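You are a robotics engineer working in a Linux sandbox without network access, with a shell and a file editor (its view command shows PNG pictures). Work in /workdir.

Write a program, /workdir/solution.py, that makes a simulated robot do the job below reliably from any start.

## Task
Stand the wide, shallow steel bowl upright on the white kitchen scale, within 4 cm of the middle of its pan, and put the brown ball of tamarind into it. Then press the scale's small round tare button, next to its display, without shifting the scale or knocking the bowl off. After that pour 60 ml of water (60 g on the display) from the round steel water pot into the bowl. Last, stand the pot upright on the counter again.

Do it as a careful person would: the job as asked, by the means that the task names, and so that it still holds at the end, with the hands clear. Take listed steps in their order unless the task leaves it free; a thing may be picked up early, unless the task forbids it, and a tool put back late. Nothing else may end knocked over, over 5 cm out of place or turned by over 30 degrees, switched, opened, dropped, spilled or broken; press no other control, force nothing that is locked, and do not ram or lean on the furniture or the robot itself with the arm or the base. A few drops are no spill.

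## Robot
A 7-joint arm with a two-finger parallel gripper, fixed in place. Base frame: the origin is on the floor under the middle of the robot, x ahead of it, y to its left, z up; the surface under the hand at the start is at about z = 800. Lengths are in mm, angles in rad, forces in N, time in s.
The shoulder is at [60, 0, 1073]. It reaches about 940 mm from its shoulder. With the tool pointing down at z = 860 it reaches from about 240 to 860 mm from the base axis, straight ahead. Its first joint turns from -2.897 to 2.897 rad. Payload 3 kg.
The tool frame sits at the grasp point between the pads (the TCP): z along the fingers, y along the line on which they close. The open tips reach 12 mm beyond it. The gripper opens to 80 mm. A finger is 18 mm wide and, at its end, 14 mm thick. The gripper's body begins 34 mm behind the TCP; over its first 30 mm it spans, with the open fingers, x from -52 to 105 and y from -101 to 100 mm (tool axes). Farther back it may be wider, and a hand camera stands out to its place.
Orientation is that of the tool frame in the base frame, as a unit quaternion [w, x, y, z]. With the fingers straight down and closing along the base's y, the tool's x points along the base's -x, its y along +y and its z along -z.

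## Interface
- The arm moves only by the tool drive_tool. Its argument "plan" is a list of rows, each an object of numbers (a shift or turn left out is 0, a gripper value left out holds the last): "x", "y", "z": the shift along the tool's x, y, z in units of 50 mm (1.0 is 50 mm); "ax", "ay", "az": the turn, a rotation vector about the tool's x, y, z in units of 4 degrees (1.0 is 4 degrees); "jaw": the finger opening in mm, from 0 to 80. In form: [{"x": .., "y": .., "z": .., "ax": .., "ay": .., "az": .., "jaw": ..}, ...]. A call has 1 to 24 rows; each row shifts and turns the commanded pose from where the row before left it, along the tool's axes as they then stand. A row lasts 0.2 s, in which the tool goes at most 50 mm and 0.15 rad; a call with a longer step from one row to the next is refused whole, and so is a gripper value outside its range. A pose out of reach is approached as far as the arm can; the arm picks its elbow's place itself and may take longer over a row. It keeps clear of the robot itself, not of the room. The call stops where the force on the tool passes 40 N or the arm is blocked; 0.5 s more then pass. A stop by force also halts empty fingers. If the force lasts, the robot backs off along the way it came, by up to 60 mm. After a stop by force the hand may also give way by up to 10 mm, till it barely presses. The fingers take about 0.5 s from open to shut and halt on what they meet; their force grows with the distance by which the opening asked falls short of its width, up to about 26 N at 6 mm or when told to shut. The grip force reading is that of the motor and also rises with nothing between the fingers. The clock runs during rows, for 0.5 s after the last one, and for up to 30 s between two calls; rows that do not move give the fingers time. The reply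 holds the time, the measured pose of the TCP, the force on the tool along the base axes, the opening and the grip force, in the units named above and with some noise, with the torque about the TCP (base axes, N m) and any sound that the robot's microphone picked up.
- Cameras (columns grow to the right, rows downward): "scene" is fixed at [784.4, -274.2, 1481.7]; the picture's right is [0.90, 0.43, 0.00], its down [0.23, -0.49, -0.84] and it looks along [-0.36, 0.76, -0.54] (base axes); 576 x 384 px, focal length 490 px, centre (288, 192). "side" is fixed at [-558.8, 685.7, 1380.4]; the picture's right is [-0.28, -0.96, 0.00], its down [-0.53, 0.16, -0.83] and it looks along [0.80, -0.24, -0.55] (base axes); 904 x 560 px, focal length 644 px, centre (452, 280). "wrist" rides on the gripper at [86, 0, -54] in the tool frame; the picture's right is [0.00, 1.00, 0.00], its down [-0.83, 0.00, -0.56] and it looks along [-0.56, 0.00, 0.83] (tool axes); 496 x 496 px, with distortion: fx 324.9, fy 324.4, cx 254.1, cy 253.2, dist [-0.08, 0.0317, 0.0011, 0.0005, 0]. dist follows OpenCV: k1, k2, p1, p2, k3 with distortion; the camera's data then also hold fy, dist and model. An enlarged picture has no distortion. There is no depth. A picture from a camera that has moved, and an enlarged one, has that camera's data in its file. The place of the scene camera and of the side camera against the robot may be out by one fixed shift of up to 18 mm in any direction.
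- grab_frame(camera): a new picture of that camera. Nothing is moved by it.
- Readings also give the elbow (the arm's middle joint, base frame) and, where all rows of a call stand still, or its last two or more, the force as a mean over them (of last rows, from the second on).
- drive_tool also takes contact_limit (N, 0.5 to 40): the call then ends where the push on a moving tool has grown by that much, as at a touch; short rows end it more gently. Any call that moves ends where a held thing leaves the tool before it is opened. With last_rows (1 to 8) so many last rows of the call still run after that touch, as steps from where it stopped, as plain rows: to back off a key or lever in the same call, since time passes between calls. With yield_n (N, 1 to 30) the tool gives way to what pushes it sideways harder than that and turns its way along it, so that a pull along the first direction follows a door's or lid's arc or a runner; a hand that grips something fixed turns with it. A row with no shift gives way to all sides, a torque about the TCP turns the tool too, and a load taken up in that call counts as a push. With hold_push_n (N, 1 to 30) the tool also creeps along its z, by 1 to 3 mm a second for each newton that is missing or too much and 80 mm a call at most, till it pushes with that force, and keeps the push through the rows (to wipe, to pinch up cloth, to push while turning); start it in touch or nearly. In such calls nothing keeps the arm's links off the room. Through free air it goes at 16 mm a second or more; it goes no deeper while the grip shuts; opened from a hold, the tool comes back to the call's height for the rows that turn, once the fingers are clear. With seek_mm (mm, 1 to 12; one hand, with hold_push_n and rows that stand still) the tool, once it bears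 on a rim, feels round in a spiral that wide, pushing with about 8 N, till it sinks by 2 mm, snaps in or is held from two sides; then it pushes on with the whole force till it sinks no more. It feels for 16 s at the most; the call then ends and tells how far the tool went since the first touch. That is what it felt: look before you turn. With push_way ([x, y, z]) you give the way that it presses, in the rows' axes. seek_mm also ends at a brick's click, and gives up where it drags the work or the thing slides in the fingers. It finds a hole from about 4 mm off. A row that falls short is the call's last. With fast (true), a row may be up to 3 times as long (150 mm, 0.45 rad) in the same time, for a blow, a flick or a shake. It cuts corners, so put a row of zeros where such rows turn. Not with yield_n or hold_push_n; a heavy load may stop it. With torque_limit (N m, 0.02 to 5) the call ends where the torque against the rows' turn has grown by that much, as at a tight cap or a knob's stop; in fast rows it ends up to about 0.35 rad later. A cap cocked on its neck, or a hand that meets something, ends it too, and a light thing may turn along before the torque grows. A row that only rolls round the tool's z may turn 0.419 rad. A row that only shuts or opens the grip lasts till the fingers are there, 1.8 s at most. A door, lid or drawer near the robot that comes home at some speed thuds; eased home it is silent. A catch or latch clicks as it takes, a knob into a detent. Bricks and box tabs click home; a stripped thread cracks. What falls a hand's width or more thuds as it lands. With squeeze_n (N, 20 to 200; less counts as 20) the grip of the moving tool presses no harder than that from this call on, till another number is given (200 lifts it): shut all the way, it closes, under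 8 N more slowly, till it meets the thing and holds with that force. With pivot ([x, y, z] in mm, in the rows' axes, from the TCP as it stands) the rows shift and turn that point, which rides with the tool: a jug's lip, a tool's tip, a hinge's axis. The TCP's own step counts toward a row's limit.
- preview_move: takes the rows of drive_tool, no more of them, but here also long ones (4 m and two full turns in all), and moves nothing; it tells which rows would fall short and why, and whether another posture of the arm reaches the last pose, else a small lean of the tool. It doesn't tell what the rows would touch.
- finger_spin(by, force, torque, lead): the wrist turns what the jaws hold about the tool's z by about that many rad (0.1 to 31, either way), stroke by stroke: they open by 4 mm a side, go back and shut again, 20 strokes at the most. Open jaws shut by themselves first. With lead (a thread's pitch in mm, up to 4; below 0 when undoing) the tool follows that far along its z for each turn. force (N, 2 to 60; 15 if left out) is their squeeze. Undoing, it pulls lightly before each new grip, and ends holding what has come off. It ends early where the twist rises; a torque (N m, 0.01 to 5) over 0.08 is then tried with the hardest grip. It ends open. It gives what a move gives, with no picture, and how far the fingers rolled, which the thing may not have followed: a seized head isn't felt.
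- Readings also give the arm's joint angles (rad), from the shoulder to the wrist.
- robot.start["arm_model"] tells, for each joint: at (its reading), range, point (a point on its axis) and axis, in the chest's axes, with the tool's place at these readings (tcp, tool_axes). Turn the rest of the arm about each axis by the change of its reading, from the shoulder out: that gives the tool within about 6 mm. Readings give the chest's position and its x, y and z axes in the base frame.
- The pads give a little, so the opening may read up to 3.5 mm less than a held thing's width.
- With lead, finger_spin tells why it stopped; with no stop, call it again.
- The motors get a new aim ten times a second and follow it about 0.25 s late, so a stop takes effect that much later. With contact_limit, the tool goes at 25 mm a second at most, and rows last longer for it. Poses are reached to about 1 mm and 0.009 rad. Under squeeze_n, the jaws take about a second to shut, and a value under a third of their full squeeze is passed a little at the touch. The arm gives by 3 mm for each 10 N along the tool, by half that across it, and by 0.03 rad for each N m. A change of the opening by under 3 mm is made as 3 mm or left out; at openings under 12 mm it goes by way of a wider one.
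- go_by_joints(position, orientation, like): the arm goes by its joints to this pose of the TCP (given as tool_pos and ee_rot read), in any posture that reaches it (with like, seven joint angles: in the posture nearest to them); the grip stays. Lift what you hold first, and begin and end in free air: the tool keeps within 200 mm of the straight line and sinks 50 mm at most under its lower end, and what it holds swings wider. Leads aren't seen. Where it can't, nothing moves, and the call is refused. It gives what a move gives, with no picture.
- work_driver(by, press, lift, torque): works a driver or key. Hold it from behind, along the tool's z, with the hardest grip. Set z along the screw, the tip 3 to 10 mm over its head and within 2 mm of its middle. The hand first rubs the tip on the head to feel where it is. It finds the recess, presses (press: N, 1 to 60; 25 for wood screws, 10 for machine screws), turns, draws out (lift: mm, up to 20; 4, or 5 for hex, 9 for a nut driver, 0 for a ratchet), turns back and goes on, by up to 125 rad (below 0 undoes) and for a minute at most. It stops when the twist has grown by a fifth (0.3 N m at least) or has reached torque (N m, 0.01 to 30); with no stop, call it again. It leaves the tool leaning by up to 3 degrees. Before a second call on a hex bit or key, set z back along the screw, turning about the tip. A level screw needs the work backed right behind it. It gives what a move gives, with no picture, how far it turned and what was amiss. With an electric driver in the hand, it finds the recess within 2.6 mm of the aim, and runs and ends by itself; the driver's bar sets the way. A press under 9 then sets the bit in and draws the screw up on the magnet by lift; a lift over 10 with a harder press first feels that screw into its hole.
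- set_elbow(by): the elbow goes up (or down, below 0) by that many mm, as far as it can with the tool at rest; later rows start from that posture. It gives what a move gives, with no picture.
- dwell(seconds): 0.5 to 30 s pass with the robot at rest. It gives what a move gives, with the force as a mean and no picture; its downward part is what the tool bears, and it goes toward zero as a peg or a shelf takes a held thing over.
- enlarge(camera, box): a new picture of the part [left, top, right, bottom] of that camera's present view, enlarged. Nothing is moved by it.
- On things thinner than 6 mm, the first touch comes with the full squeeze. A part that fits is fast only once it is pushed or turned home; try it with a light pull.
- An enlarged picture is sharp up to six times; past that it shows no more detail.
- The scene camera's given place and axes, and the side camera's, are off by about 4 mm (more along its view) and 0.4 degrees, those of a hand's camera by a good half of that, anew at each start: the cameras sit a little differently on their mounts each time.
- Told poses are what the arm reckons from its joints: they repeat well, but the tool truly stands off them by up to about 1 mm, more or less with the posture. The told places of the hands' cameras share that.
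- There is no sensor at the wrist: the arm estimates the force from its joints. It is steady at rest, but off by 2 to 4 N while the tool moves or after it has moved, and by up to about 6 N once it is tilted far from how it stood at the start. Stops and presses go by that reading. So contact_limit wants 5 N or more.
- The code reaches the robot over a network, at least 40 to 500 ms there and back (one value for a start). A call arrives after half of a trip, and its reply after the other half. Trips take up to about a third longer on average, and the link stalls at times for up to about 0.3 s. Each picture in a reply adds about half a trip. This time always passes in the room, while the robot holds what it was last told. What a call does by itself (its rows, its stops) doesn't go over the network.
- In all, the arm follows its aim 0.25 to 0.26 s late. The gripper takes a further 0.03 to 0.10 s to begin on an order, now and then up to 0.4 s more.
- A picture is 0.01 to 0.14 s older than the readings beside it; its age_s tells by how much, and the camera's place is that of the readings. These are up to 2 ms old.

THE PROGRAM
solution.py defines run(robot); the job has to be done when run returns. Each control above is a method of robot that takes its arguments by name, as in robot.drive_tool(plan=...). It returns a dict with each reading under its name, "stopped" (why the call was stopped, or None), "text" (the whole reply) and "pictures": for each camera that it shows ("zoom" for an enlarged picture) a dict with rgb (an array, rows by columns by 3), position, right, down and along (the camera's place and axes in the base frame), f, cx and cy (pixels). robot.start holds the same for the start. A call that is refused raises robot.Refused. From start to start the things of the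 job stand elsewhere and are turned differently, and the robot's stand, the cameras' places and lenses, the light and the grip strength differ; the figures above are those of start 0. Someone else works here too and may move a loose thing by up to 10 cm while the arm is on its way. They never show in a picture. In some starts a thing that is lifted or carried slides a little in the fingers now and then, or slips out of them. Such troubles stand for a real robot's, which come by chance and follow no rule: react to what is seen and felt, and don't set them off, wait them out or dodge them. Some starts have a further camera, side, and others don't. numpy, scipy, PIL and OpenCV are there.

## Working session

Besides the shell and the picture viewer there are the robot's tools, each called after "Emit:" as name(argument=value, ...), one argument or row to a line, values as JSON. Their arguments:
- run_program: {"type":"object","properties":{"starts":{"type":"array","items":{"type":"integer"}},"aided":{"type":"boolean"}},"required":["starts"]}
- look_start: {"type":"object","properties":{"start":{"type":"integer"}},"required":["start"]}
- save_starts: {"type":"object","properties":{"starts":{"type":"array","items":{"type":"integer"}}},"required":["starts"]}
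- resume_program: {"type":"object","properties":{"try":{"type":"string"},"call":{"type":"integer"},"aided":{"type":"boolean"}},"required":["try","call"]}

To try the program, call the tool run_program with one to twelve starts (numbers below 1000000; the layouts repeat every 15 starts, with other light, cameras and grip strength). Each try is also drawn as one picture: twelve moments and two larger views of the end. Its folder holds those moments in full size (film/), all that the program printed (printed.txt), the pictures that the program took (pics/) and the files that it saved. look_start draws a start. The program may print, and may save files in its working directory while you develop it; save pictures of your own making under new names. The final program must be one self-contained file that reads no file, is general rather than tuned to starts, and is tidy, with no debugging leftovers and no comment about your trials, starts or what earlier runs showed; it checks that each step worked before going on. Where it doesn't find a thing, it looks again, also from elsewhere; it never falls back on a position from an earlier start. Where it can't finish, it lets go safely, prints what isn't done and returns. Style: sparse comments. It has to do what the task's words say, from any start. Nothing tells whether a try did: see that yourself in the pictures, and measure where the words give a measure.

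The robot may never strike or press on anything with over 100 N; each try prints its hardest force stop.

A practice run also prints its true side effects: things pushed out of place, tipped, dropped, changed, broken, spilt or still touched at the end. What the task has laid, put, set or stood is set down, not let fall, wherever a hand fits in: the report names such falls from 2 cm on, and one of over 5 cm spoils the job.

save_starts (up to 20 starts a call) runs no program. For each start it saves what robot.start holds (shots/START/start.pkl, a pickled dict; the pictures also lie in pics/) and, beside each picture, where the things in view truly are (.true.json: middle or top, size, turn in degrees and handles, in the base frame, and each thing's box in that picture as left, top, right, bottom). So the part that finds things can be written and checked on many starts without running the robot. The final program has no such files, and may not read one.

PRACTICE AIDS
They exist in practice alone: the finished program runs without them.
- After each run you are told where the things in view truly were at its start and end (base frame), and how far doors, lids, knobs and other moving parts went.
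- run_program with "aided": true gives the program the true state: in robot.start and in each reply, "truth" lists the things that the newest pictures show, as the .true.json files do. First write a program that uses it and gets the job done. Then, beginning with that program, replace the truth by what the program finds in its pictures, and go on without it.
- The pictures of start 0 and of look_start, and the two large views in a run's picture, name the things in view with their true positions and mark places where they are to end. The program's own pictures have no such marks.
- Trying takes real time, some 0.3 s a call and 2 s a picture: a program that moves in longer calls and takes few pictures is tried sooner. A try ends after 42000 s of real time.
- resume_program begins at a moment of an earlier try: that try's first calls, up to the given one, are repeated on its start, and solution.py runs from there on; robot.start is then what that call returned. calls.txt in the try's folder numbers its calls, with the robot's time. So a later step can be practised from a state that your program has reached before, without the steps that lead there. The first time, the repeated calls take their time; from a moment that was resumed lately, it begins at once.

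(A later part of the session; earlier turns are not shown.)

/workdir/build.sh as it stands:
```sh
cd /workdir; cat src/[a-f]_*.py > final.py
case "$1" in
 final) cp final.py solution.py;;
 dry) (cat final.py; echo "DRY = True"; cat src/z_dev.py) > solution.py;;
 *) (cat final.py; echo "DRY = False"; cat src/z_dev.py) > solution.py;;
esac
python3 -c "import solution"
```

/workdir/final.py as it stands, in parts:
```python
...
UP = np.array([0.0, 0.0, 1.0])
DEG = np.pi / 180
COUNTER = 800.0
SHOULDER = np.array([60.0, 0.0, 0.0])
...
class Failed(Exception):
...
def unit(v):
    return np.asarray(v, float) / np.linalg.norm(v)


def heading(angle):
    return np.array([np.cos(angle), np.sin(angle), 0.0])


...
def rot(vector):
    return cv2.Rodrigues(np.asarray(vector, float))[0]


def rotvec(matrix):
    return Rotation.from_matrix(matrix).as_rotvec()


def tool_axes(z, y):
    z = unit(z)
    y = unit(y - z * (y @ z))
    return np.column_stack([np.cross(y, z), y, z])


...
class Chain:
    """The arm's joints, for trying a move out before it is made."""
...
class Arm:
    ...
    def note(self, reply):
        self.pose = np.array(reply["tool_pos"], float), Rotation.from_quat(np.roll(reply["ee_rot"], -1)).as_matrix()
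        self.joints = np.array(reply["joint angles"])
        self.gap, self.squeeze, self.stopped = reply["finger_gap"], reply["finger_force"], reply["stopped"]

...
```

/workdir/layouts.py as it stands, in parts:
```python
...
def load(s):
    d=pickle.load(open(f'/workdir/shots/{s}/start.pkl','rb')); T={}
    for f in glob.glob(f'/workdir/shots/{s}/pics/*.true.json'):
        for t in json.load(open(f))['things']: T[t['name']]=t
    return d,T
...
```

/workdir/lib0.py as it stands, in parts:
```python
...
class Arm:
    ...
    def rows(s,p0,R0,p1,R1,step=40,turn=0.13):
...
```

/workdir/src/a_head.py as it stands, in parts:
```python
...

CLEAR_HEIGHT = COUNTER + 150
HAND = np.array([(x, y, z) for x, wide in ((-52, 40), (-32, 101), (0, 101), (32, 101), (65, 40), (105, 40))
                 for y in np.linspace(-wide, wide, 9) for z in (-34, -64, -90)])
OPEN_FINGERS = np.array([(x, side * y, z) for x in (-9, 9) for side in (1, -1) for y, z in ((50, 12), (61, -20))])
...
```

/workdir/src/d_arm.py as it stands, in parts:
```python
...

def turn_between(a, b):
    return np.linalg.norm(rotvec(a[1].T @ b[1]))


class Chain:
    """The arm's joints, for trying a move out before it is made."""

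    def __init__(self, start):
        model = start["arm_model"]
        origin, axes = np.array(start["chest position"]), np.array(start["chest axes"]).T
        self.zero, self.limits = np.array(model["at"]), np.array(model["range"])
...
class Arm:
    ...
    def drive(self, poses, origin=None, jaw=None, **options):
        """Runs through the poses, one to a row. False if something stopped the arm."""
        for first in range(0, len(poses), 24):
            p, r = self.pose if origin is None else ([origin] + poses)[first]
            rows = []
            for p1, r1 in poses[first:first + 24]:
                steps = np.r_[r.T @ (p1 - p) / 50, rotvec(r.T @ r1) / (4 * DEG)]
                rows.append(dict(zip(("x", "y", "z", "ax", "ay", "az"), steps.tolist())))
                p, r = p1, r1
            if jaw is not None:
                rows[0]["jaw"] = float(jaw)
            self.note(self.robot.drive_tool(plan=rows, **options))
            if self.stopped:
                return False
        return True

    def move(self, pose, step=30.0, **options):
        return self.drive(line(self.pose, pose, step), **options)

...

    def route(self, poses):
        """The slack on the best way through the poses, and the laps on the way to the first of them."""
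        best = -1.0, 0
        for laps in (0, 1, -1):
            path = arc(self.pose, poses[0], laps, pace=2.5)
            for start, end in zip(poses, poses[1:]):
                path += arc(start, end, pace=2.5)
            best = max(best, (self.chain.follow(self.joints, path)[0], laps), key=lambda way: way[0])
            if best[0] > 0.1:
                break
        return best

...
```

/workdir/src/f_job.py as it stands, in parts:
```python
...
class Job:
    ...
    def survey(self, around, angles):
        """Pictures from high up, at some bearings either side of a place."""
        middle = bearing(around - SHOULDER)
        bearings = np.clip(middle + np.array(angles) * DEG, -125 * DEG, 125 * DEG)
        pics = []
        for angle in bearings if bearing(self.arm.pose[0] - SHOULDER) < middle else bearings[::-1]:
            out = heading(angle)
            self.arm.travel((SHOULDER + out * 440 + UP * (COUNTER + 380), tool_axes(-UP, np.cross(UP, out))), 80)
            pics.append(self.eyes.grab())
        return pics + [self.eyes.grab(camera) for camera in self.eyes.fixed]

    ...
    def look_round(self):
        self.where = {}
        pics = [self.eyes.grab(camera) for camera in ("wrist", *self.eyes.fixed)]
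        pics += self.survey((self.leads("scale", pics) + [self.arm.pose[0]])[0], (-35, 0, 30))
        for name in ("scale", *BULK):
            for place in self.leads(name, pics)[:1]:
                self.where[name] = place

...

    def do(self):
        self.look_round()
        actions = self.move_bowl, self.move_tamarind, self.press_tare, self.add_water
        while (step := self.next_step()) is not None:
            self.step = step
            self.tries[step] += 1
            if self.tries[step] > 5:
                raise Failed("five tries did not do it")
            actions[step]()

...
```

View /workdir/v/m.png

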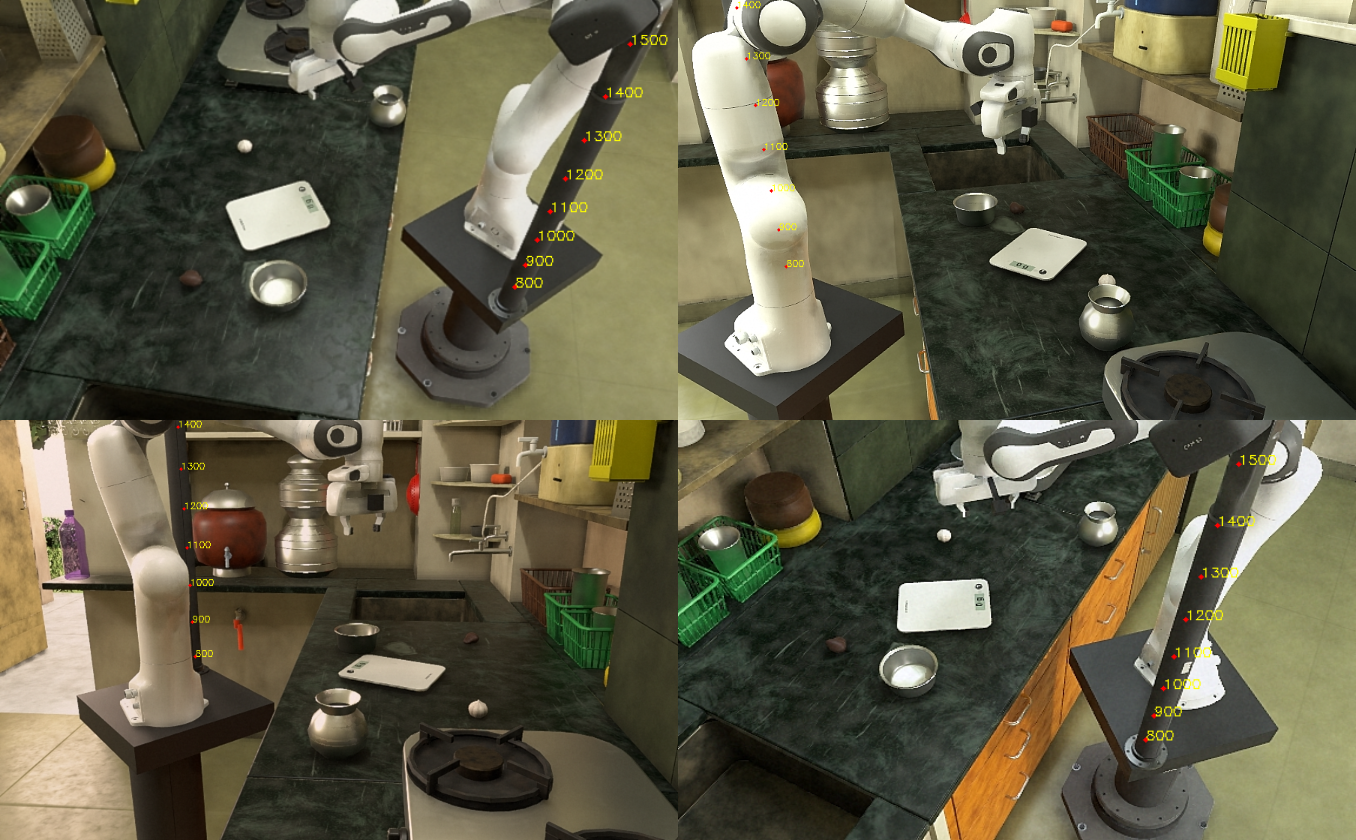

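Emit:
save_starts(
  starts=[24,39,54,69,84,99,144,159,174,189,1014,1029,1044,1059,22,37,52,67,32,47],
)

```text
shots/24: start.pkl, pics/000_scene.true.json, pics/000_wrist.true.json, pics/000_side.true.json
shots/39: start.pkl, pics/000_scene.true.json, pics/000_wrist.true.json, pics/000_side.true.json
shots/54: start.pkl, pics/000_scene.true.json, pics/000_wrist.true.json, pics/000_side.true.json
shots/69: start.pkl, pics/000_scene.true.json, pics/000_wrist.true.json, pics/000_side.true.json
shots/84: start.pkl, pics/000_scene.true.json, pics/000_wrist.true.json, pics/000_side.true.json
shots/99: start.pkl, pics/000_scene.true.json, pics/000_wrist.true.json, pics/000_side.true.json
shots/144: start.pkl, pics/000_scene.true.json, pics/000_wrist.true.json, pics/000_side.true.json
shots/159: start.pkl, pics/000_scene.true.json, pics/000_wrist.true.json, pics/000_side.true.json
shots/174: start.pkl, pics/000_scene.true.json, pics/000_wrist.true.json, pics/000_side.true.json
shots/189: start.pkl, pics/000_scene.true.json, pics/000_wrist.true.json, pics/000_side.true.json
shots/1014: start.pkl, pics/000_scene.true.json, pics/000_wrist.true.json, pics/000_side.true.json
shots/1029: start.pkl, pics/000_scene.true.json, pics/000_wrist.true.json, pics/000_side.true.json
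shots/1044: start.pkl, pics/000_scene.true.json, pics/000_wrist.true.json, pics/000_side.true.json
shots/1059: start.pkl, pics/000_scene.true.json, pics/000_wrist.true.json, pics/000_side.true.json
shots/22: start.pkl, pics/000_scene.true.json, pics/000_wrist.true.json, pics/000_side.true.json
shots/37: start.pkl, pics/000_scene.true.json, pics/000_wrist.true.json, pics/000_side.true.json
shots/52: start.pkl, pics/000_scene.true.json, pics/000_wrist.true.json, pics/000_side.true.json
shots/67: start.pkl, pics/000_scene.true.json, pics/000_wrist.true.json, pics/000_side.true.json
shots/32: start.pkl, pics/000_scene.true.json, pics/000_wrist.true.json, pics/000_side.true.json
shots/47: start.pkl, pics/000_scene.true.json, pics/000_wrist.true.json, pics/000_side.true.json
```

```bash
cd /workdir && cat > dbg3.py <<'E'
import pickle, json, numpy as np, glob
exec(open('final.py').read())
np.set_printoptions(precision=0, suppress=True, linewidth=160)
for d in sorted(glob.glob('/workdir/shots/*/start.pkl'),key=lambda s:(int(s.split('/')[-2])%15,s)):
    st=pickle.load(open(d,'rb')); ch=Chain(st); n=int(d.split('/')[-2])
    e,w=ch.points[3],ch.points[4]; m=np.array([-160,160.])
    u=unit((w-e)[:2]); off=np.cross(u,m-e[:2])
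    if off<260: print(n,n%15,np.array(st['tool_pos']),e,w,'mast left of forearm by',round(float(off)),np.round(st['joint angles'],1).tolist())
E
python3 dbg3.py 2>/dev/null
```

```text
0 0 [ 154.  434. 1187.] [  48.  -35. 1398.] [ 135.  349. 1394.] mast left of forearm by 246 [1.3, -0.4, 0.0, 2.2, 0.0, 1.4, 1.3]
1 1 [ 139.  437. 1158.] [  50.  -34. 1398.] [ 123.  351. 1365.] mast left of forearm by 242 [1.4, -0.4, 0.0, 2.2, 0.0, 1.3, 1.4]
16 1 [ 216.  454. 1145.] [  60.    3. 1400.] [ 187.  371. 1352.] mast left of forearm by 259 [1.2, -0.2, 0.0, 2.2, 0.0, 1.2, 1.2]
17 2 [ 116.  534. 1098.] [  66.   65. 1393.] [ 107.  446. 1305.] mast left of forearm by 235 [1.4, -0.1, 0.0, 2.1, 0.0, 1.1, 1.5]
32 2 [ 464.  290. 1170.] [  73.   11. 1399.] [ 392.  239. 1377.] mast left of forearm by 257 [0.6, -0.2, 0.0, 2.0, 0.0, 1.3, 0.6]
5 5 [ 418.  147. 1192.] [ -30.  -26. 1386.] [ 336.  116. 1399.] mast left of forearm by 220 [0.3, -0.5, 0.1, 2.3, 0.0, 1.4, 0.4]
6 6 [ 492.   50. 1195.] [  14.   -1. 1396.] [ 405.   41. 1402.] mast left of forearm by 178 [0.1, -0.4, 0.0, 2.2, 0.0, 1.4, 0.1]
37 7 [ 357.  203. 1142.] [ -44.  -62. 1377.] [ 284.  154. 1349.] mast left of forearm by 249 [0.6, -0.6, 0.0, 2.5, 0.0, 1.3, 0.6]
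52 7 [   3.  377. 1143.] [ -33. -102. 1369.] [  -8.  289. 1350.] mast left of forearm by 143 [1.1, -0.6, 0.5, 2.4, 0.3, 1.3, 1.4]
67 7 [ 443.  254. 1162.] [  43.  -10. 1399.] [ 370.  205. 1369.] mast left of forearm by 253 [0.6, -0.3, 0.0, 2.2, 0.0, 1.3, 0.6]
7 7 [  72.  484. 1153.] [  28.    7. 1398.] [  62.  397. 1360.] mast left of forearm by 200 [1.1, -0.3, 0.4, 2.1, 0.1, 1.3, 1.5]
8 8 [ 326. -359. 1106.] [ -44.  -61. 1376.] [ 253. -309. 1313.] mast left of forearm by 96 [0.0, -0.5, -0.8, 2.3, -0.4, 1.2, -0.6]
1014 9 [-118.  471. 1169.] [  15.    9. 1396.] [ -95.  386. 1376.] mast left of forearm by 126 [1.3, -0.2, 0.6, 2.0, 0.1, 1.3, 1.8]
1029 9 [ 470.  200. 1095.] [  49.   -5. 1399.] [ 391.  162. 1302.] mast left of forearm by 240 [0.5, -0.3, 0.0, 2.3, 0.0, 1.1, 0.5]
1044 9 [ 172.  362. 1093.] [  32.  -88. 1386.] [ 146.  278. 1300.] mast left of forearm by 257 [1.3, -0.5, 0.0, 2.5, 0.0, 1.1, 1.3]
144 9 [ 172.  443. 1149.] [  52.  -20. 1399.] [ 150.  357. 1356.] mast left of forearm by 250 [1.3, -0.3, 0.0, 2.2, 0.0, 1.2, 1.3]
174 9 [ 479.  223. 1190.] [  53.   -1. 1400.] [ 401.  182. 1397.] mast left of forearm by 242 [0.5, -0.3, 0.0, 2.1, 0.0, 1.4, 0.5]
204 9 [-136.  364. 1198.] [ -94. -109. 1340.] [-136.  276. 1405.] mast left of forearm by 37 [0.9, -0.8, 0.8, 2.2, 0.5, 1.6, 1.6]
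24 9 [  46.  418. 1146.] [  -4.  -59. 1388.] [  34.  330. 1354.] mast left of forearm by 177 [1.1, -0.5, 0.4, 2.3, 0.2, 1.3, 1.4]
39 9 [ 369.  267. 1175.] [  -0.  -41. 1391.] [ 301.  211. 1382.] mast left of forearm by 257 [0.7, -0.5, 0.0, 2.3, 0.0, 1.3, 0.7]
69 9 [  34.  495. 1196.] [   4.   16. 1394.] [  26.  408. 1404.] mast left of forearm by 172 [0.8, -0.3, 0.7, 2.0, 0.2, 1.4, 1.5]
9 9 [-116.  471. 1109.] [   2.   13. 1394.] [ -96.  385. 1316.] mast left of forearm by 119 [1.1, -0.2, 0.8, 2.2, 0.2, 1.2, 1.8]
11 11 [ 379.  196. 1095.] [ -28.  -44. 1384.] [ 303.  151. 1302.] mast left of forearm by 243 [0.5, -0.6, 0.0, 2.6, 0.0, 1.2, 0.5]
```

```bash
cd /workdir; cat final.py > solution.py; cat >> solution.py <<'E'

def rows_of(origin, poses):
    p, r = origin; rows=[]
    for p1, r1 in poses:
        steps = np.r_[r.T @ (p1 - p) / 50, rotvec(r.T @ r1) / (4 * DEG)]
        rows.append(dict(zip(("x", "y", "z", "ax", "ay", "az"), steps.tolist())))
        p, r = p1, r1
    return rows
def run(robot):
    arm = Arm(robot)
    f=open('log.txt','w')
    def pv(name, poses):
        rep = robot.preview_move(plan=rows_of(arm.pose, poses))
        print(name, len(poses), rep['text'][:200], file=f)
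    def target(a, r=440, z=380):
        out = heading(a*DEG)
        return (SHOULDER + out * r + UP * (COUNTER + z), tool_axes(-UP, np.cross(UP, out)))
    def show(name, rep):
        arm.note(rep); print(name, rep['time'], rep['tool_pos'], rep['joint angles'], rep['elbow'], rep['stopped'], file=f)
    def gbj(name, pose):
        try: show(name, robot.go_by_joints(position=pose[0].tolist(), orientation=np.roll(Rotation.from_matrix(pose[1]).as_quat(), 1).tolist())); return True
        except robot.Refused as e: print(name, 'refused', e, file=f)
    r=arm.pose[1]
    for z in (1250, 1400):
      for yaws in ((0,0,0,0,0,0),(20,45,60,60,30,-20),(0,0,-20,-20,-20,-20)):
        pts=[(-300,330),(-340,150),(-250,0),(-50,-30),(150,50),(300,300)]
        pv(f'loop{z} {yaws}', [(np.array([*p,z*1.]), rot(UP*y*DEG)@r) for p,y in zip(pts,yaws)])
    pv('round', [target(a,400,420) for a in (130,150,170,190,210,230)])
    for name,pose in (('top',(np.array([60,0,1400.]),r)),('b180',target(180,400,450)),('b-110',target(-110,400,450)),('b-40',target(-40,400,450)),('b40',target(40))):
        gbj(name,pose)
E
python3 -c "import solution"
```

```text
(no output)
```

Emit:
run_program(
  starts=[204],
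  aided=true,
)

```text
start 204: the program ran to its end; ended at 17 s after 12 calls; force stops 0; side effects: none; picture: runs/040_start204/film.png
truly, at the start (base frame, mm): steel small bowl middle [134.0, 637.0, 829.0], turned 146.0 degrees; kitchen scale pan top [364.0, 545.0, 818.0], turned -64.0 degrees; tamarind pulp middle [91.0, 760.0, 812.0], turned 84.0 degrees; kitchen scale tare button middle [295.0, 450.0, 819.0], slid to -0.0 (shut 0.0, open 2.0); steel water pot middle [525.0, 291.0, 854.0], turned -42.0 degrees; granite counter top [417.0, 559.0, 800.0], turned -45.0 degrees; kitchen scale middle [348.0, 537.0, 809.0], turned -64.0 degrees
truly, at the end (base frame, mm): steel small bowl middle [134.0, 637.0, 829.0], turned 146.0 degrees; kitchen scale pan top [364.0, 545.0, 818.0], turned -64.0 degrees; tamarind pulp middle [91.0, 760.0, 812.0], turned 84.0 degrees; kitchen scale tare button middle [295.0, 450.0, 819.0], slid to -0.0 (shut 0.0, open 2.0); steel water pot middle [525.0, 291.0, 854.0], turned -42.0 degrees; granite counter top [417.0, 559.0, 800.0], turned -45.0 degrees; kitchen scale middle [348.0, 537.0, 809.0], turned -64.0 degrees
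truly, parts that move: kitchen scale tare button slides from 0 (shut) to 2 (open) mm: -0 at the start, -0 to -0 on the way, -0 at the end
```

```bash
cd /workdir && cat $(ls -d runs/*_start204 | tail -1)/log.txt | cut -c1-400
```

```text
loop1250 (0, 0, 0, 0, 0, 0) 6 every row is in reach
loop1250 (20, 45, 60, 60, 30, -20) 6 every row is in reach
loop1250 (0, 0, -20, -20, -20, -20) 6 every row is in reach
loop1400 (0, 0, 0, 0, 0, 0) 6 would fall short: row 1, 2, 3, 4, 5, 6 (row 1: the arm would meet the robot's body; short by 233.0 mm and 0.0 rad; another posture of the arm reaches the last pose)
loop1400 (20, 45, 60, 60, 30, -20) 6 would fall short: row 1, 2, 3, 4, 5, 6 (row 1: the arm would meet the robot's body; short by 233.0 mm and 0.314 rad; another posture of the arm reaches the last pose)
loop1400 (0, 0, -20, -20, -20, -20) 6 would fall short: row 1, 2, 3, 4, 5, 6 (row 1: the arm would meet the robot's body; short by 233.0 mm and 0.0 rad; another posture of the arm reaches the last pose)
round 6 would fall short: row 1, 2, 3, 4, 5, 6 (row 1: the arm would meet the robot's body; short by 32.0 mm and 0.838 rad; another posture of the arm reaches the last pose)
top refused it found no way there; nothing moved
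b180 6.6 [-340.1, -0.2, 1250.1] [2.086, -0.733, 0.705, 2.075, 0.454, 1.655, -0.449] [93.8, -169.9, 1349.9] None
b-110 9.7 [-77.2, -375.8, 1250.0] [2.861, -1.061, 0.817, 2.032, 0.738, 1.892, -0.744] [282.1, -127.0, 1277.0] None
b-40 refused it found no way there; nothing moved
b40 16.6 [396.2, 282.7, 1179.9] [1.449, -0.487, -0.616, 2.183, -0.281, 1.374, 0.251] [96.9, -93.2, 1384.1] None
```

```bash
cd /workdir && cp -r src src_old3 && python3 - <<'E'
import re
p='src/d_arm.py'; s=open(p).read()
s=s.replace('''def turn_between(a, b):
    return np.linalg.norm(rotvec(a[1].T @ b[1]))
''','''def turn_between(a, b):
    return np.linalg.norm(rotvec(a[1].T @ b[1]))


def rows_through(poses):
    """The rows of a plan that leads from the first pose through the others."""
    steps = [np.r_[r0.T @ (p1 - p0) / 50, rotvec(r0.T @ r1) / (4 * DEG)]
             for (p0, r0), (p1, r1) in zip(poses, poses[1:])]
    return [dict(zip(("x", "y", "z", "ax", "ay", "az"), step.tolist())) for step in steps]
''')
old=s[s.index("            p, r = self.pose if origin is None"):s.index("            if jaw is not None:")]
s=s.replace(old,'''            start = self.pose if origin is None else ([origin] + poses)[first]
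            rows = rows_through([start] + poses[first:first + 24])
''')
s=s.replace('''    def route(self, poses):''','''    def reaches(self, poses):
        return "would fall short" not in self.robot.preview_move(plan=rows_through([self.pose] + poses))

    def unhook(self):
        """Leads the arm round the mast on its stand, if the forearm is caught behind it."""
        loop = [(np.array([x, y, COUNTER + 450]), self.pose[1]) for x, y in ROUND_THE_MAST]
        if self.pose[0][0] < 0 < self.pose[0][1] and not self.reaches(loop[-1:]) and self.reaches(loop):
            if not all(self.move(pose) for pose in loop):
                raise Failed(f"the arm was stopped on its way ({self.stopped})")

    def route(self, poses):''')
open(p,'w').write(s)
p='src/a_head.py'; s=open(p).read()
s=s.replace('''CLEAR_HEIGHT = COUNTER + 150
''','''CLEAR_HEIGHT = COUNTER + 150
ROUND_THE_MAST = ((-300, 330), (-340, 150), (-250, 0), (-50, -30), (150, 50), (300, 300))
''')
open(p,'w').write(s)
p='src/f_job.py'; s=open(p).read()
s=s.replace("-125 * DEG, 125 * DEG","-110 * DEG, 110 * DEG")
s=s.replace('''    def do(self):
        self.look_round()''','''    def do(self):
        self.arm.unhook()
        self.look_round()''')
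open(p,'w').write(s)
E
diff -r src_old3 src; sh build.sh dry; python3 - <<'E'
import json,glob,numpy as np
b={}
for f in glob.glob('/workdir/shots/*/pics/*.true.json'):
    d=json.load(open(f))
    for t in (d if isinstance(d,list) else d.get('things',d)):
        if t.get('centre') and 'button' not in t['name']:
            b.setdefault(t['name'],set()).add(round(np.degrees(np.arctan2(t['centre'][1],t['centre'][0]-60))))
for k,v in b.items(): print(k,min(v),max(v))
E
```

```text
diff -r src_old3/a_head.py src/a_head.py
29a30
> ROUND_THE_MAST = ((-300, 330), (-340, 150), (-250, 0), (-50, -30), (150, 50), (300, 300))
diff -r src_old3/d_arm.py src/d_arm.py
40a41,47
> def rows_through(poses):
>     """The rows of a plan that leads from the first pose through the others."""
>     steps = [np.r_[r0.T @ (p1 - p0) / 50, rotvec(r0.T @ r1) / (4 * DEG)]
>              for (p0, r0), (p1, r1) in zip(poses, poses[1:])]
>     return [dict(zip(("x", "y", "z", "ax", "ay", "az"), step.tolist())) for step in steps]
> 
> 
93,98c100,101
<             p, r = self.pose if origin is None else ([origin] + poses)[first]
<             rows = []
<             for p1, r1 in poses[first:first + 24]:
<                 steps = np.r_[r.T @ (p1 - p) / 50, rotvec(r.T @ r1) / (4 * DEG)]
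<                 rows.append(dict(zip(("x", "y", "z", "ax", "ay", "az"), steps.tolist())))
<                 p, r = p1, r1
---
>             start = self.pose if origin is None else ([origin] + poses)[first]
>             rows = rows_through([start] + poses[first:first + 24])
116a120,129
> 
>     def reaches(self, poses):
>         return "would fall short" not in self.robot.preview_move(plan=rows_through([self.pose] + poses))
> 
>     def unhook(self):
>         """Leads the arm round the mast on its stand, if the forearm is caught behind it."""
>         loop = [(np.array([x, y, COUNTER + 450]), self.pose[1]) for x, y in ROUND_THE_MAST]
>         if self.pose[0][0] < 0 < self.pose[0][1] and not self.reaches(loop[-1:]) and self.reaches(loop):
>             if not all(self.move(pose) for pose in loop):
>                 raise Failed(f"the arm was stopped on its way ({self.stopped})")
diff -r src_old3/f_job.py src/f_job.py
59c59
<         bearings = np.clip(middle + np.array(angles) * DEG, -125 * DEG, 125 * DEG)
---
>         bearings = np.clip(middle + np.array(angles) * DEG, -110 * DEG, 110 * DEG)
532a533
>         self.arm.unhook()
steel small bowl -21 88
tamarind pulp -16 95
steel water pot -69 42
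kitchen scale -47 65
garlic -61 44
```

Emit:
run_program(
  starts=[204,1014,52],
  aided=true,
)

```text
start 204: the program ran to its end; ended at 245 s after 153 calls; force stops 0; side effects: none; picture: runs/041_start204/film.png
truly, at the start (base frame, mm): steel small bowl middle [134.0, 637.0, 829.0], turned 146.0 degrees; kitchen scale pan top [364.0, 545.0, 818.0], turned -64.0 degrees; tamarind pulp middle [91.0, 760.0, 812.0], turned 84.0 degrees; kitchen scale tare button middle [295.0, 450.0, 819.0], slid to -0.0 (shut 0.0, open 2.0); steel water pot middle [525.0, 291.0, 854.0], turned -42.0 degrees; granite counter top [417.0, 559.0, 800.0], turned -45.0 degrees; kitchen scale middle [348.0, 537.0, 809.0], turned -64.0 degrees
truly, at the end (base frame, mm): steel small bowl middle [355.0, 543.0, 847.0], turned 137.0 degrees; kitchen scale pan top [364.0, 545.0, 818.0], turned -64.0 degrees; tamarind pulp middle [363.0, 539.0, 834.0], turned 57.0 degrees; kitchen scale tare button middle [295.0, 450.0, 819.0], slid to -0.0 (shut 0.0, open 2.0); steel water pot middle [526.0, 292.0, 854.0], turned -40.0 degrees; granite counter top [417.0, 559.0, 800.0], turned -45.0 degrees; kitchen scale middle [348.0, 537.0, 809.0], turned -64.0 degrees; garlic middle [593.0, 496.0, 816.0], turned -45.0 degrees
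truly, parts that move: kitchen scale tare button slides from 0 (shut) to 2 (open) mm: -0 at the start, -0 to 1.4 on the way, -0 at the end; sink side top drawer slides from 0 (shut) to 368 (open) mm: 0 at the start, 0 to 0 on the way, 0 at the end; sink side middle drawer slides from 0 (shut) to 368 (open) mm: 0 at the start, 0 to 0 on the way, 0 at the end; stove side top drawer slides from 0 (shut) to 368 (open) mm: 0 at the start, 0 to 0 on the way, 0 at the end

start 1014: the program ran to its end; ended at 176 s after 138 calls; force stops 0; side effects: none; picture: runs/041_start1014/film.png
truly, at the start (base frame, mm): steel small bowl middle [134.0, 637.0, 829.0], turned 146.0 degrees; kitchen scale pan top [364.0, 545.0, 818.0], turned -64.0 degrees; tamarind pulp middle [91.0, 760.0, 812.0], turned 84.0 degrees; kitchen scale tare button middle [295.0, 450.0, 819.0], slid to -0.0 (shut 0.0, open 2.0); steel water pot middle [525.0, 291.0, 854.0], turned -42.0 degrees; granite counter top [417.0, 559.0, 800.0], turned -45.0 degrees; kitchen scale middle [348.0, 537.0, 809.0], turned -64.0 degrees
truly, at the end (base frame, mm): steel small bowl middle [360.0, 547.0, 847.0], turned 118.0 degrees; tamarind pulp middle [366.0, 545.0, 834.0], turned 55.0 degrees; kitchen scale tare button middle [295.0, 450.0, 819.0], slid to -0.0 (shut 0.0, open 2.0); steel water pot middle [526.0, 291.0, 854.0], turned -40.0 degrees; granite counter top [417.0, 559.0, 800.0], turned -45.0 degrees; kitchen scale middle [348.0, 537.0, 809.0], turned -64.0 degrees; garlic middle [593.0, 496.0, 816.0], turned -45.0 degrees
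truly, parts that move: kitchen scale tare button slides from 0 (shut) to 2 (open) mm: -0 at the start, -0 to 1 on the way, -0 at the end; sink side top drawer slides from 0 (shut) to 368 (open) mm: 0 at the start, 0 to 0 on the way, 0 at the end; sink side middle drawer slides from 0 (shut) to 368 (open) mm: 0 at the start, 0 to 0 on the way, 0 at the end; stove side top drawer slides from 0 (shut) to 368 (open) mm: 0 at the start, 0 to 0 on the way, 0 at the end

start 52: the program ran to its end; ended at 197 s after 149 calls; force stops 0; side effects: none; picture: runs/041_start52/film.png
truly, at the start (base frame, mm): steel small bowl middle [114.0, 443.0, 829.0], turned -127.0 degrees; kitchen scale pan top [333.0, 518.0, 818.0], turned 0.0 degrees; tamarind pulp middle [-4.0, 840.0, 812.0], turned 170.0 degrees; kitchen scale tare button middle [388.0, 414.0, 819.0], slid to -0.0 (shut 0.0, open 2.0); steel water pot middle [701.0, 322.0, 854.0], turned 17.0 degrees; granite counter top [350.0, 590.0, 800.0], turned 0.0 degrees; kitchen scale middle [333.0, 500.0, 809.0], turned 0.0 degrees
truly, at the end (base frame, mm): steel small bowl middle [336.0, 521.0, 847.0], turned -144.0 degrees; kitchen scale pan top [333.0, 518.0, 818.0], turned 0.0 degrees; tamarind pulp middle [346.0, 527.0, 834.0], turned 124.0 degrees; kitchen scale tare button middle [388.0, 414.0, 819.0], slid to -0.0 (shut 0.0, open 2.0); steel water pot middle [698.0, 337.0, 854.0], turned 25.0 degrees; granite counter top [350.0, 590.0, 800.0], turned 0.0 degrees; kitchen scale middle [333.0, 500.0, 809.0], turned 0.0 degrees; garlic middle [533.0, 670.0, 816.0], turned 0.0 degrees
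truly, parts that move: kitchen scale tare button slides from 0 (shut) to 2 (open) mm: -0 at the start, -0 to 1.5 on the way, -0 at the end; sink side top drawer slides from 0 (shut) to 368 (open) mm: 0 at the start, 0 to 0 on the way, 0 at the end; sink side middle drawer slides from 0 (shut) to 368 (open) mm: 0 at the start, 0 to 0 on the way, 0 at the end; purifier switch turns from 0 (shut) to 30 (open) degrees: 0 at the start, 0 to 0 on the way, 0 at the end; stove side top drawer slides from 0 (shut) to 368 (open) mm: 0 at the start, 0 to 0 on the way, 0 at the end
```

```bash
cd /workdir; for s in 204 1014 52; do echo == $s; grep -E "NEXT|REFUSED|short|STOP|go_by|pinch|stay.*False|Trace" runs/041_start$s/log.txt | cut -c1-260; done; head -14 runs/041_start204/log.txt | cut -c1-200
```

```text
== 204
  39.2 NEXT 0
  61.5   #38 drive 21 [369.7 491.2 864.3] gap 2.9 20.8 F [-0.8, -1.1, 3.7] q [ 1.8  0.6 -0.8  2.1  0.8  0.7  0.3] STOP stopped in row 9: the force on the tool changed by as much as was asked; the commanded pose now lies on the row's line, as far along as the t
  67.7 NEXT 1
 135.9 pinch 0 48.0
 158.3 NEXT 2
 174.4   #116 drive 20 [293.8 450.6 833.7] gap 0.0 16.3 F [0.1, -0.7, 3.7] q [ 1.3  0.3 -0.1  2.5  0.6 -0.1 -0.3] STOP stopped in row 17: the force on the tool changed by as much as was asked; the commanded pose now lies on the row's line, as far along as the 
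 180.1 NEXT 3
 240.1   #149 drive 21 [492.1 294.2 897.7] gap 2.9 20.6 F [-0.8, -1.7, -0.8] q [ 1.5  0.2 -0.9  2.5 -0.3  0.2 -0.6] STOP stopped in row 11: the force on the tool changed by as much as was asked; the commanded pose now lies on the row's line, as far along as th
== 1014
  18.4 NEXT 0
  36.0   #31 drive 20 [360.1 597.8 864.4] gap 3.0 22.3 F [0.9, 1.0, 2.0] q [ 1.2  0.7 -0.1  1.6 -0.   1.   1. ] STOP stopped in row 10: the force on the tool changed by as much as was asked; the commanded pose now lies on the row's line, as far along as the to
  40.9 NEXT 1
  87.2 pinch 0 48.200000000000024
 106.4 NEXT 2
 119.8   #101 drive 20 [298.9 452.6 833.1] gap 0.0 13.4 F [0.0, 0.3, 1.3] q [ 1.   0.3  0.1  2.5 -0.3  0.1  0.4] STOP stopped in row 20: the force on the tool changed by as much as was asked; the commanded pose now lies on the row's line, as far along as the t
 124.2 NEXT 3
 172.5   #134 drive 21 [492.5 293.4 899.5] gap 3.0 21.4 F [0.4, 0.3, -2.8] q [ 0.5  0.1  0.   2.5 -0.8  0.3 -0.3] STOP stopped in row 9: the force on the tool changed by as much as was asked; the commanded pose now lies on the row's line, as far along as the t
== 52
  17.4 NEXT 0
  34.1   #30 drive 20 [386.3 499.1 864.9] gap 5.7 38.1 F [-0.4, 2.7, -0.8] q [ 1.   0.5 -0.1  2.   0.3  0.7 -0.4] STOP stopped in row 10: the force on the tool changed by as much as was asked; the commanded pose now lies on the row's line, as far along as the 
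  38.9 NEXT 1
  97.1 pinch 0 47.00000000000003
 118.7 NEXT 2
 131.3   #106 drive 19 [388.7 415.4 833.3] gap 0.0 24.0 F [0.6, 1.5, 2.6] q [ 0.8  0.3  0.1  2.3  0.5  0.4 -1.5] STOP stopped in row 19: the force on the tool changed by as much as was asked; the commanded pose now lies on the row's line, as far along as the t
 135.4 NEXT 3
 193.1   #145 drive 21 [672.5 313.2 902.3] gap 2.7 38.1 F [0.6, 0.2, -2.6] q [ 0.6  0.5 -0.1  2.   0.1  0.3 -1.5] STOP stopped in row 9: the force on the tool changed by as much as was asked; the commanded pose now lies on the row's line, as far along as the t
   3.7   #3 drive 6 [-300.6  329.7 1249.8] gap 80.0 0.0 F [-0.5, -0.7, 1.9] q [ 0.4 -1.3  0.9  1.7  1.1  2.2  1.5] 
   6.0   #4 drive 7 [-338.9  150.2 1249.5] gap 80.0 0.0 F [-1.3, 0.2, 0.8] q [ 0.7 -1.5  0.7  1.9  1.1  2.4  1.7] 
   8.2   #5 drive 6 [-249.8    0.  1250.8] gap 80.0 0.0 F [0.5, 0.4, 1.7] q [ 1.  -1.7  0.5  2.1  0.9  2.5  1.7] 
  10.5   #6 drive 7 [ -49.7  -30.  1248.9] gap 80.0 0.0 F [-0.2, -0.4, 0.3] q [ 1.3 -1.7  0.2  2.4  0.3  2.5  1.5] 
  13.0   #7 drive 8 [ 150.4   50.1 1249.9] gap 80.0 0.1 F [-0.6, 0.0, 1.1] q [ 1.4 -1.5 -0.2  2.5 -0.2  2.1  1.3] 
  15.8   #8 drive 10 [ 299.4  300.9 1252.1] gap 80.0 0.0 F [-2.0, -0.9, 1.9] q [ 1.6 -0.6 -0.5  2.1 -0.3  1.6  1.2] 
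  15.8 likely scale [array([348., 540.]), array([414., 516.]), array([768., 354.])] err [0. 3.]
  20.5   #12 drive 6 [ 452.9  199.  1178.6] gap 80.0 0.1 F [-0.9, 0.7, 1.8] q [ 1.7 -0.7 -0.9  2.2 -0.5  1.5  0.5] 
  23.3   #14 drive 7 [ 267.   389.1 1180.4] gap 80.0 0.1 F [0.3, -1.0, 2.5] q [ 2.  -0.6 -0.8  2.2 -0.4  1.4  0.3] 
  26.7   #16 drive 6 [  46.1  440.  1180.5] gap 80.0 0.1 F [0.7, -0.7, 1.4] q [ 2.3 -0.5 -0.6  2.2 -0.3  1.4  0.2] 
  26.7 likely scale [array([348., 534.]), array([414., 558.]), array([402., 486.])] err [ 0. -3.]
  26.7 likely bowl [array([137.5, 632.5]), array([522.5, 302.5])] err [ 3.5 -4.5]
  26.7 likely pot [array([525. , 292.5]), array([455., 295.]), array([117.5, 570. ])] err [0.  1.5]
  26.7 likely tamarind [array([ 90.4, 758.7])] err [-0.6 -1.3]
```

```bash
cd /workdir && sh build.sh final && wc -l solution.py && awk 'length>120' solution.py | wc -l && grep -nE "open\(|pickle|truth|DRY" solution.py
```

```text
1105 solution.py
0
```

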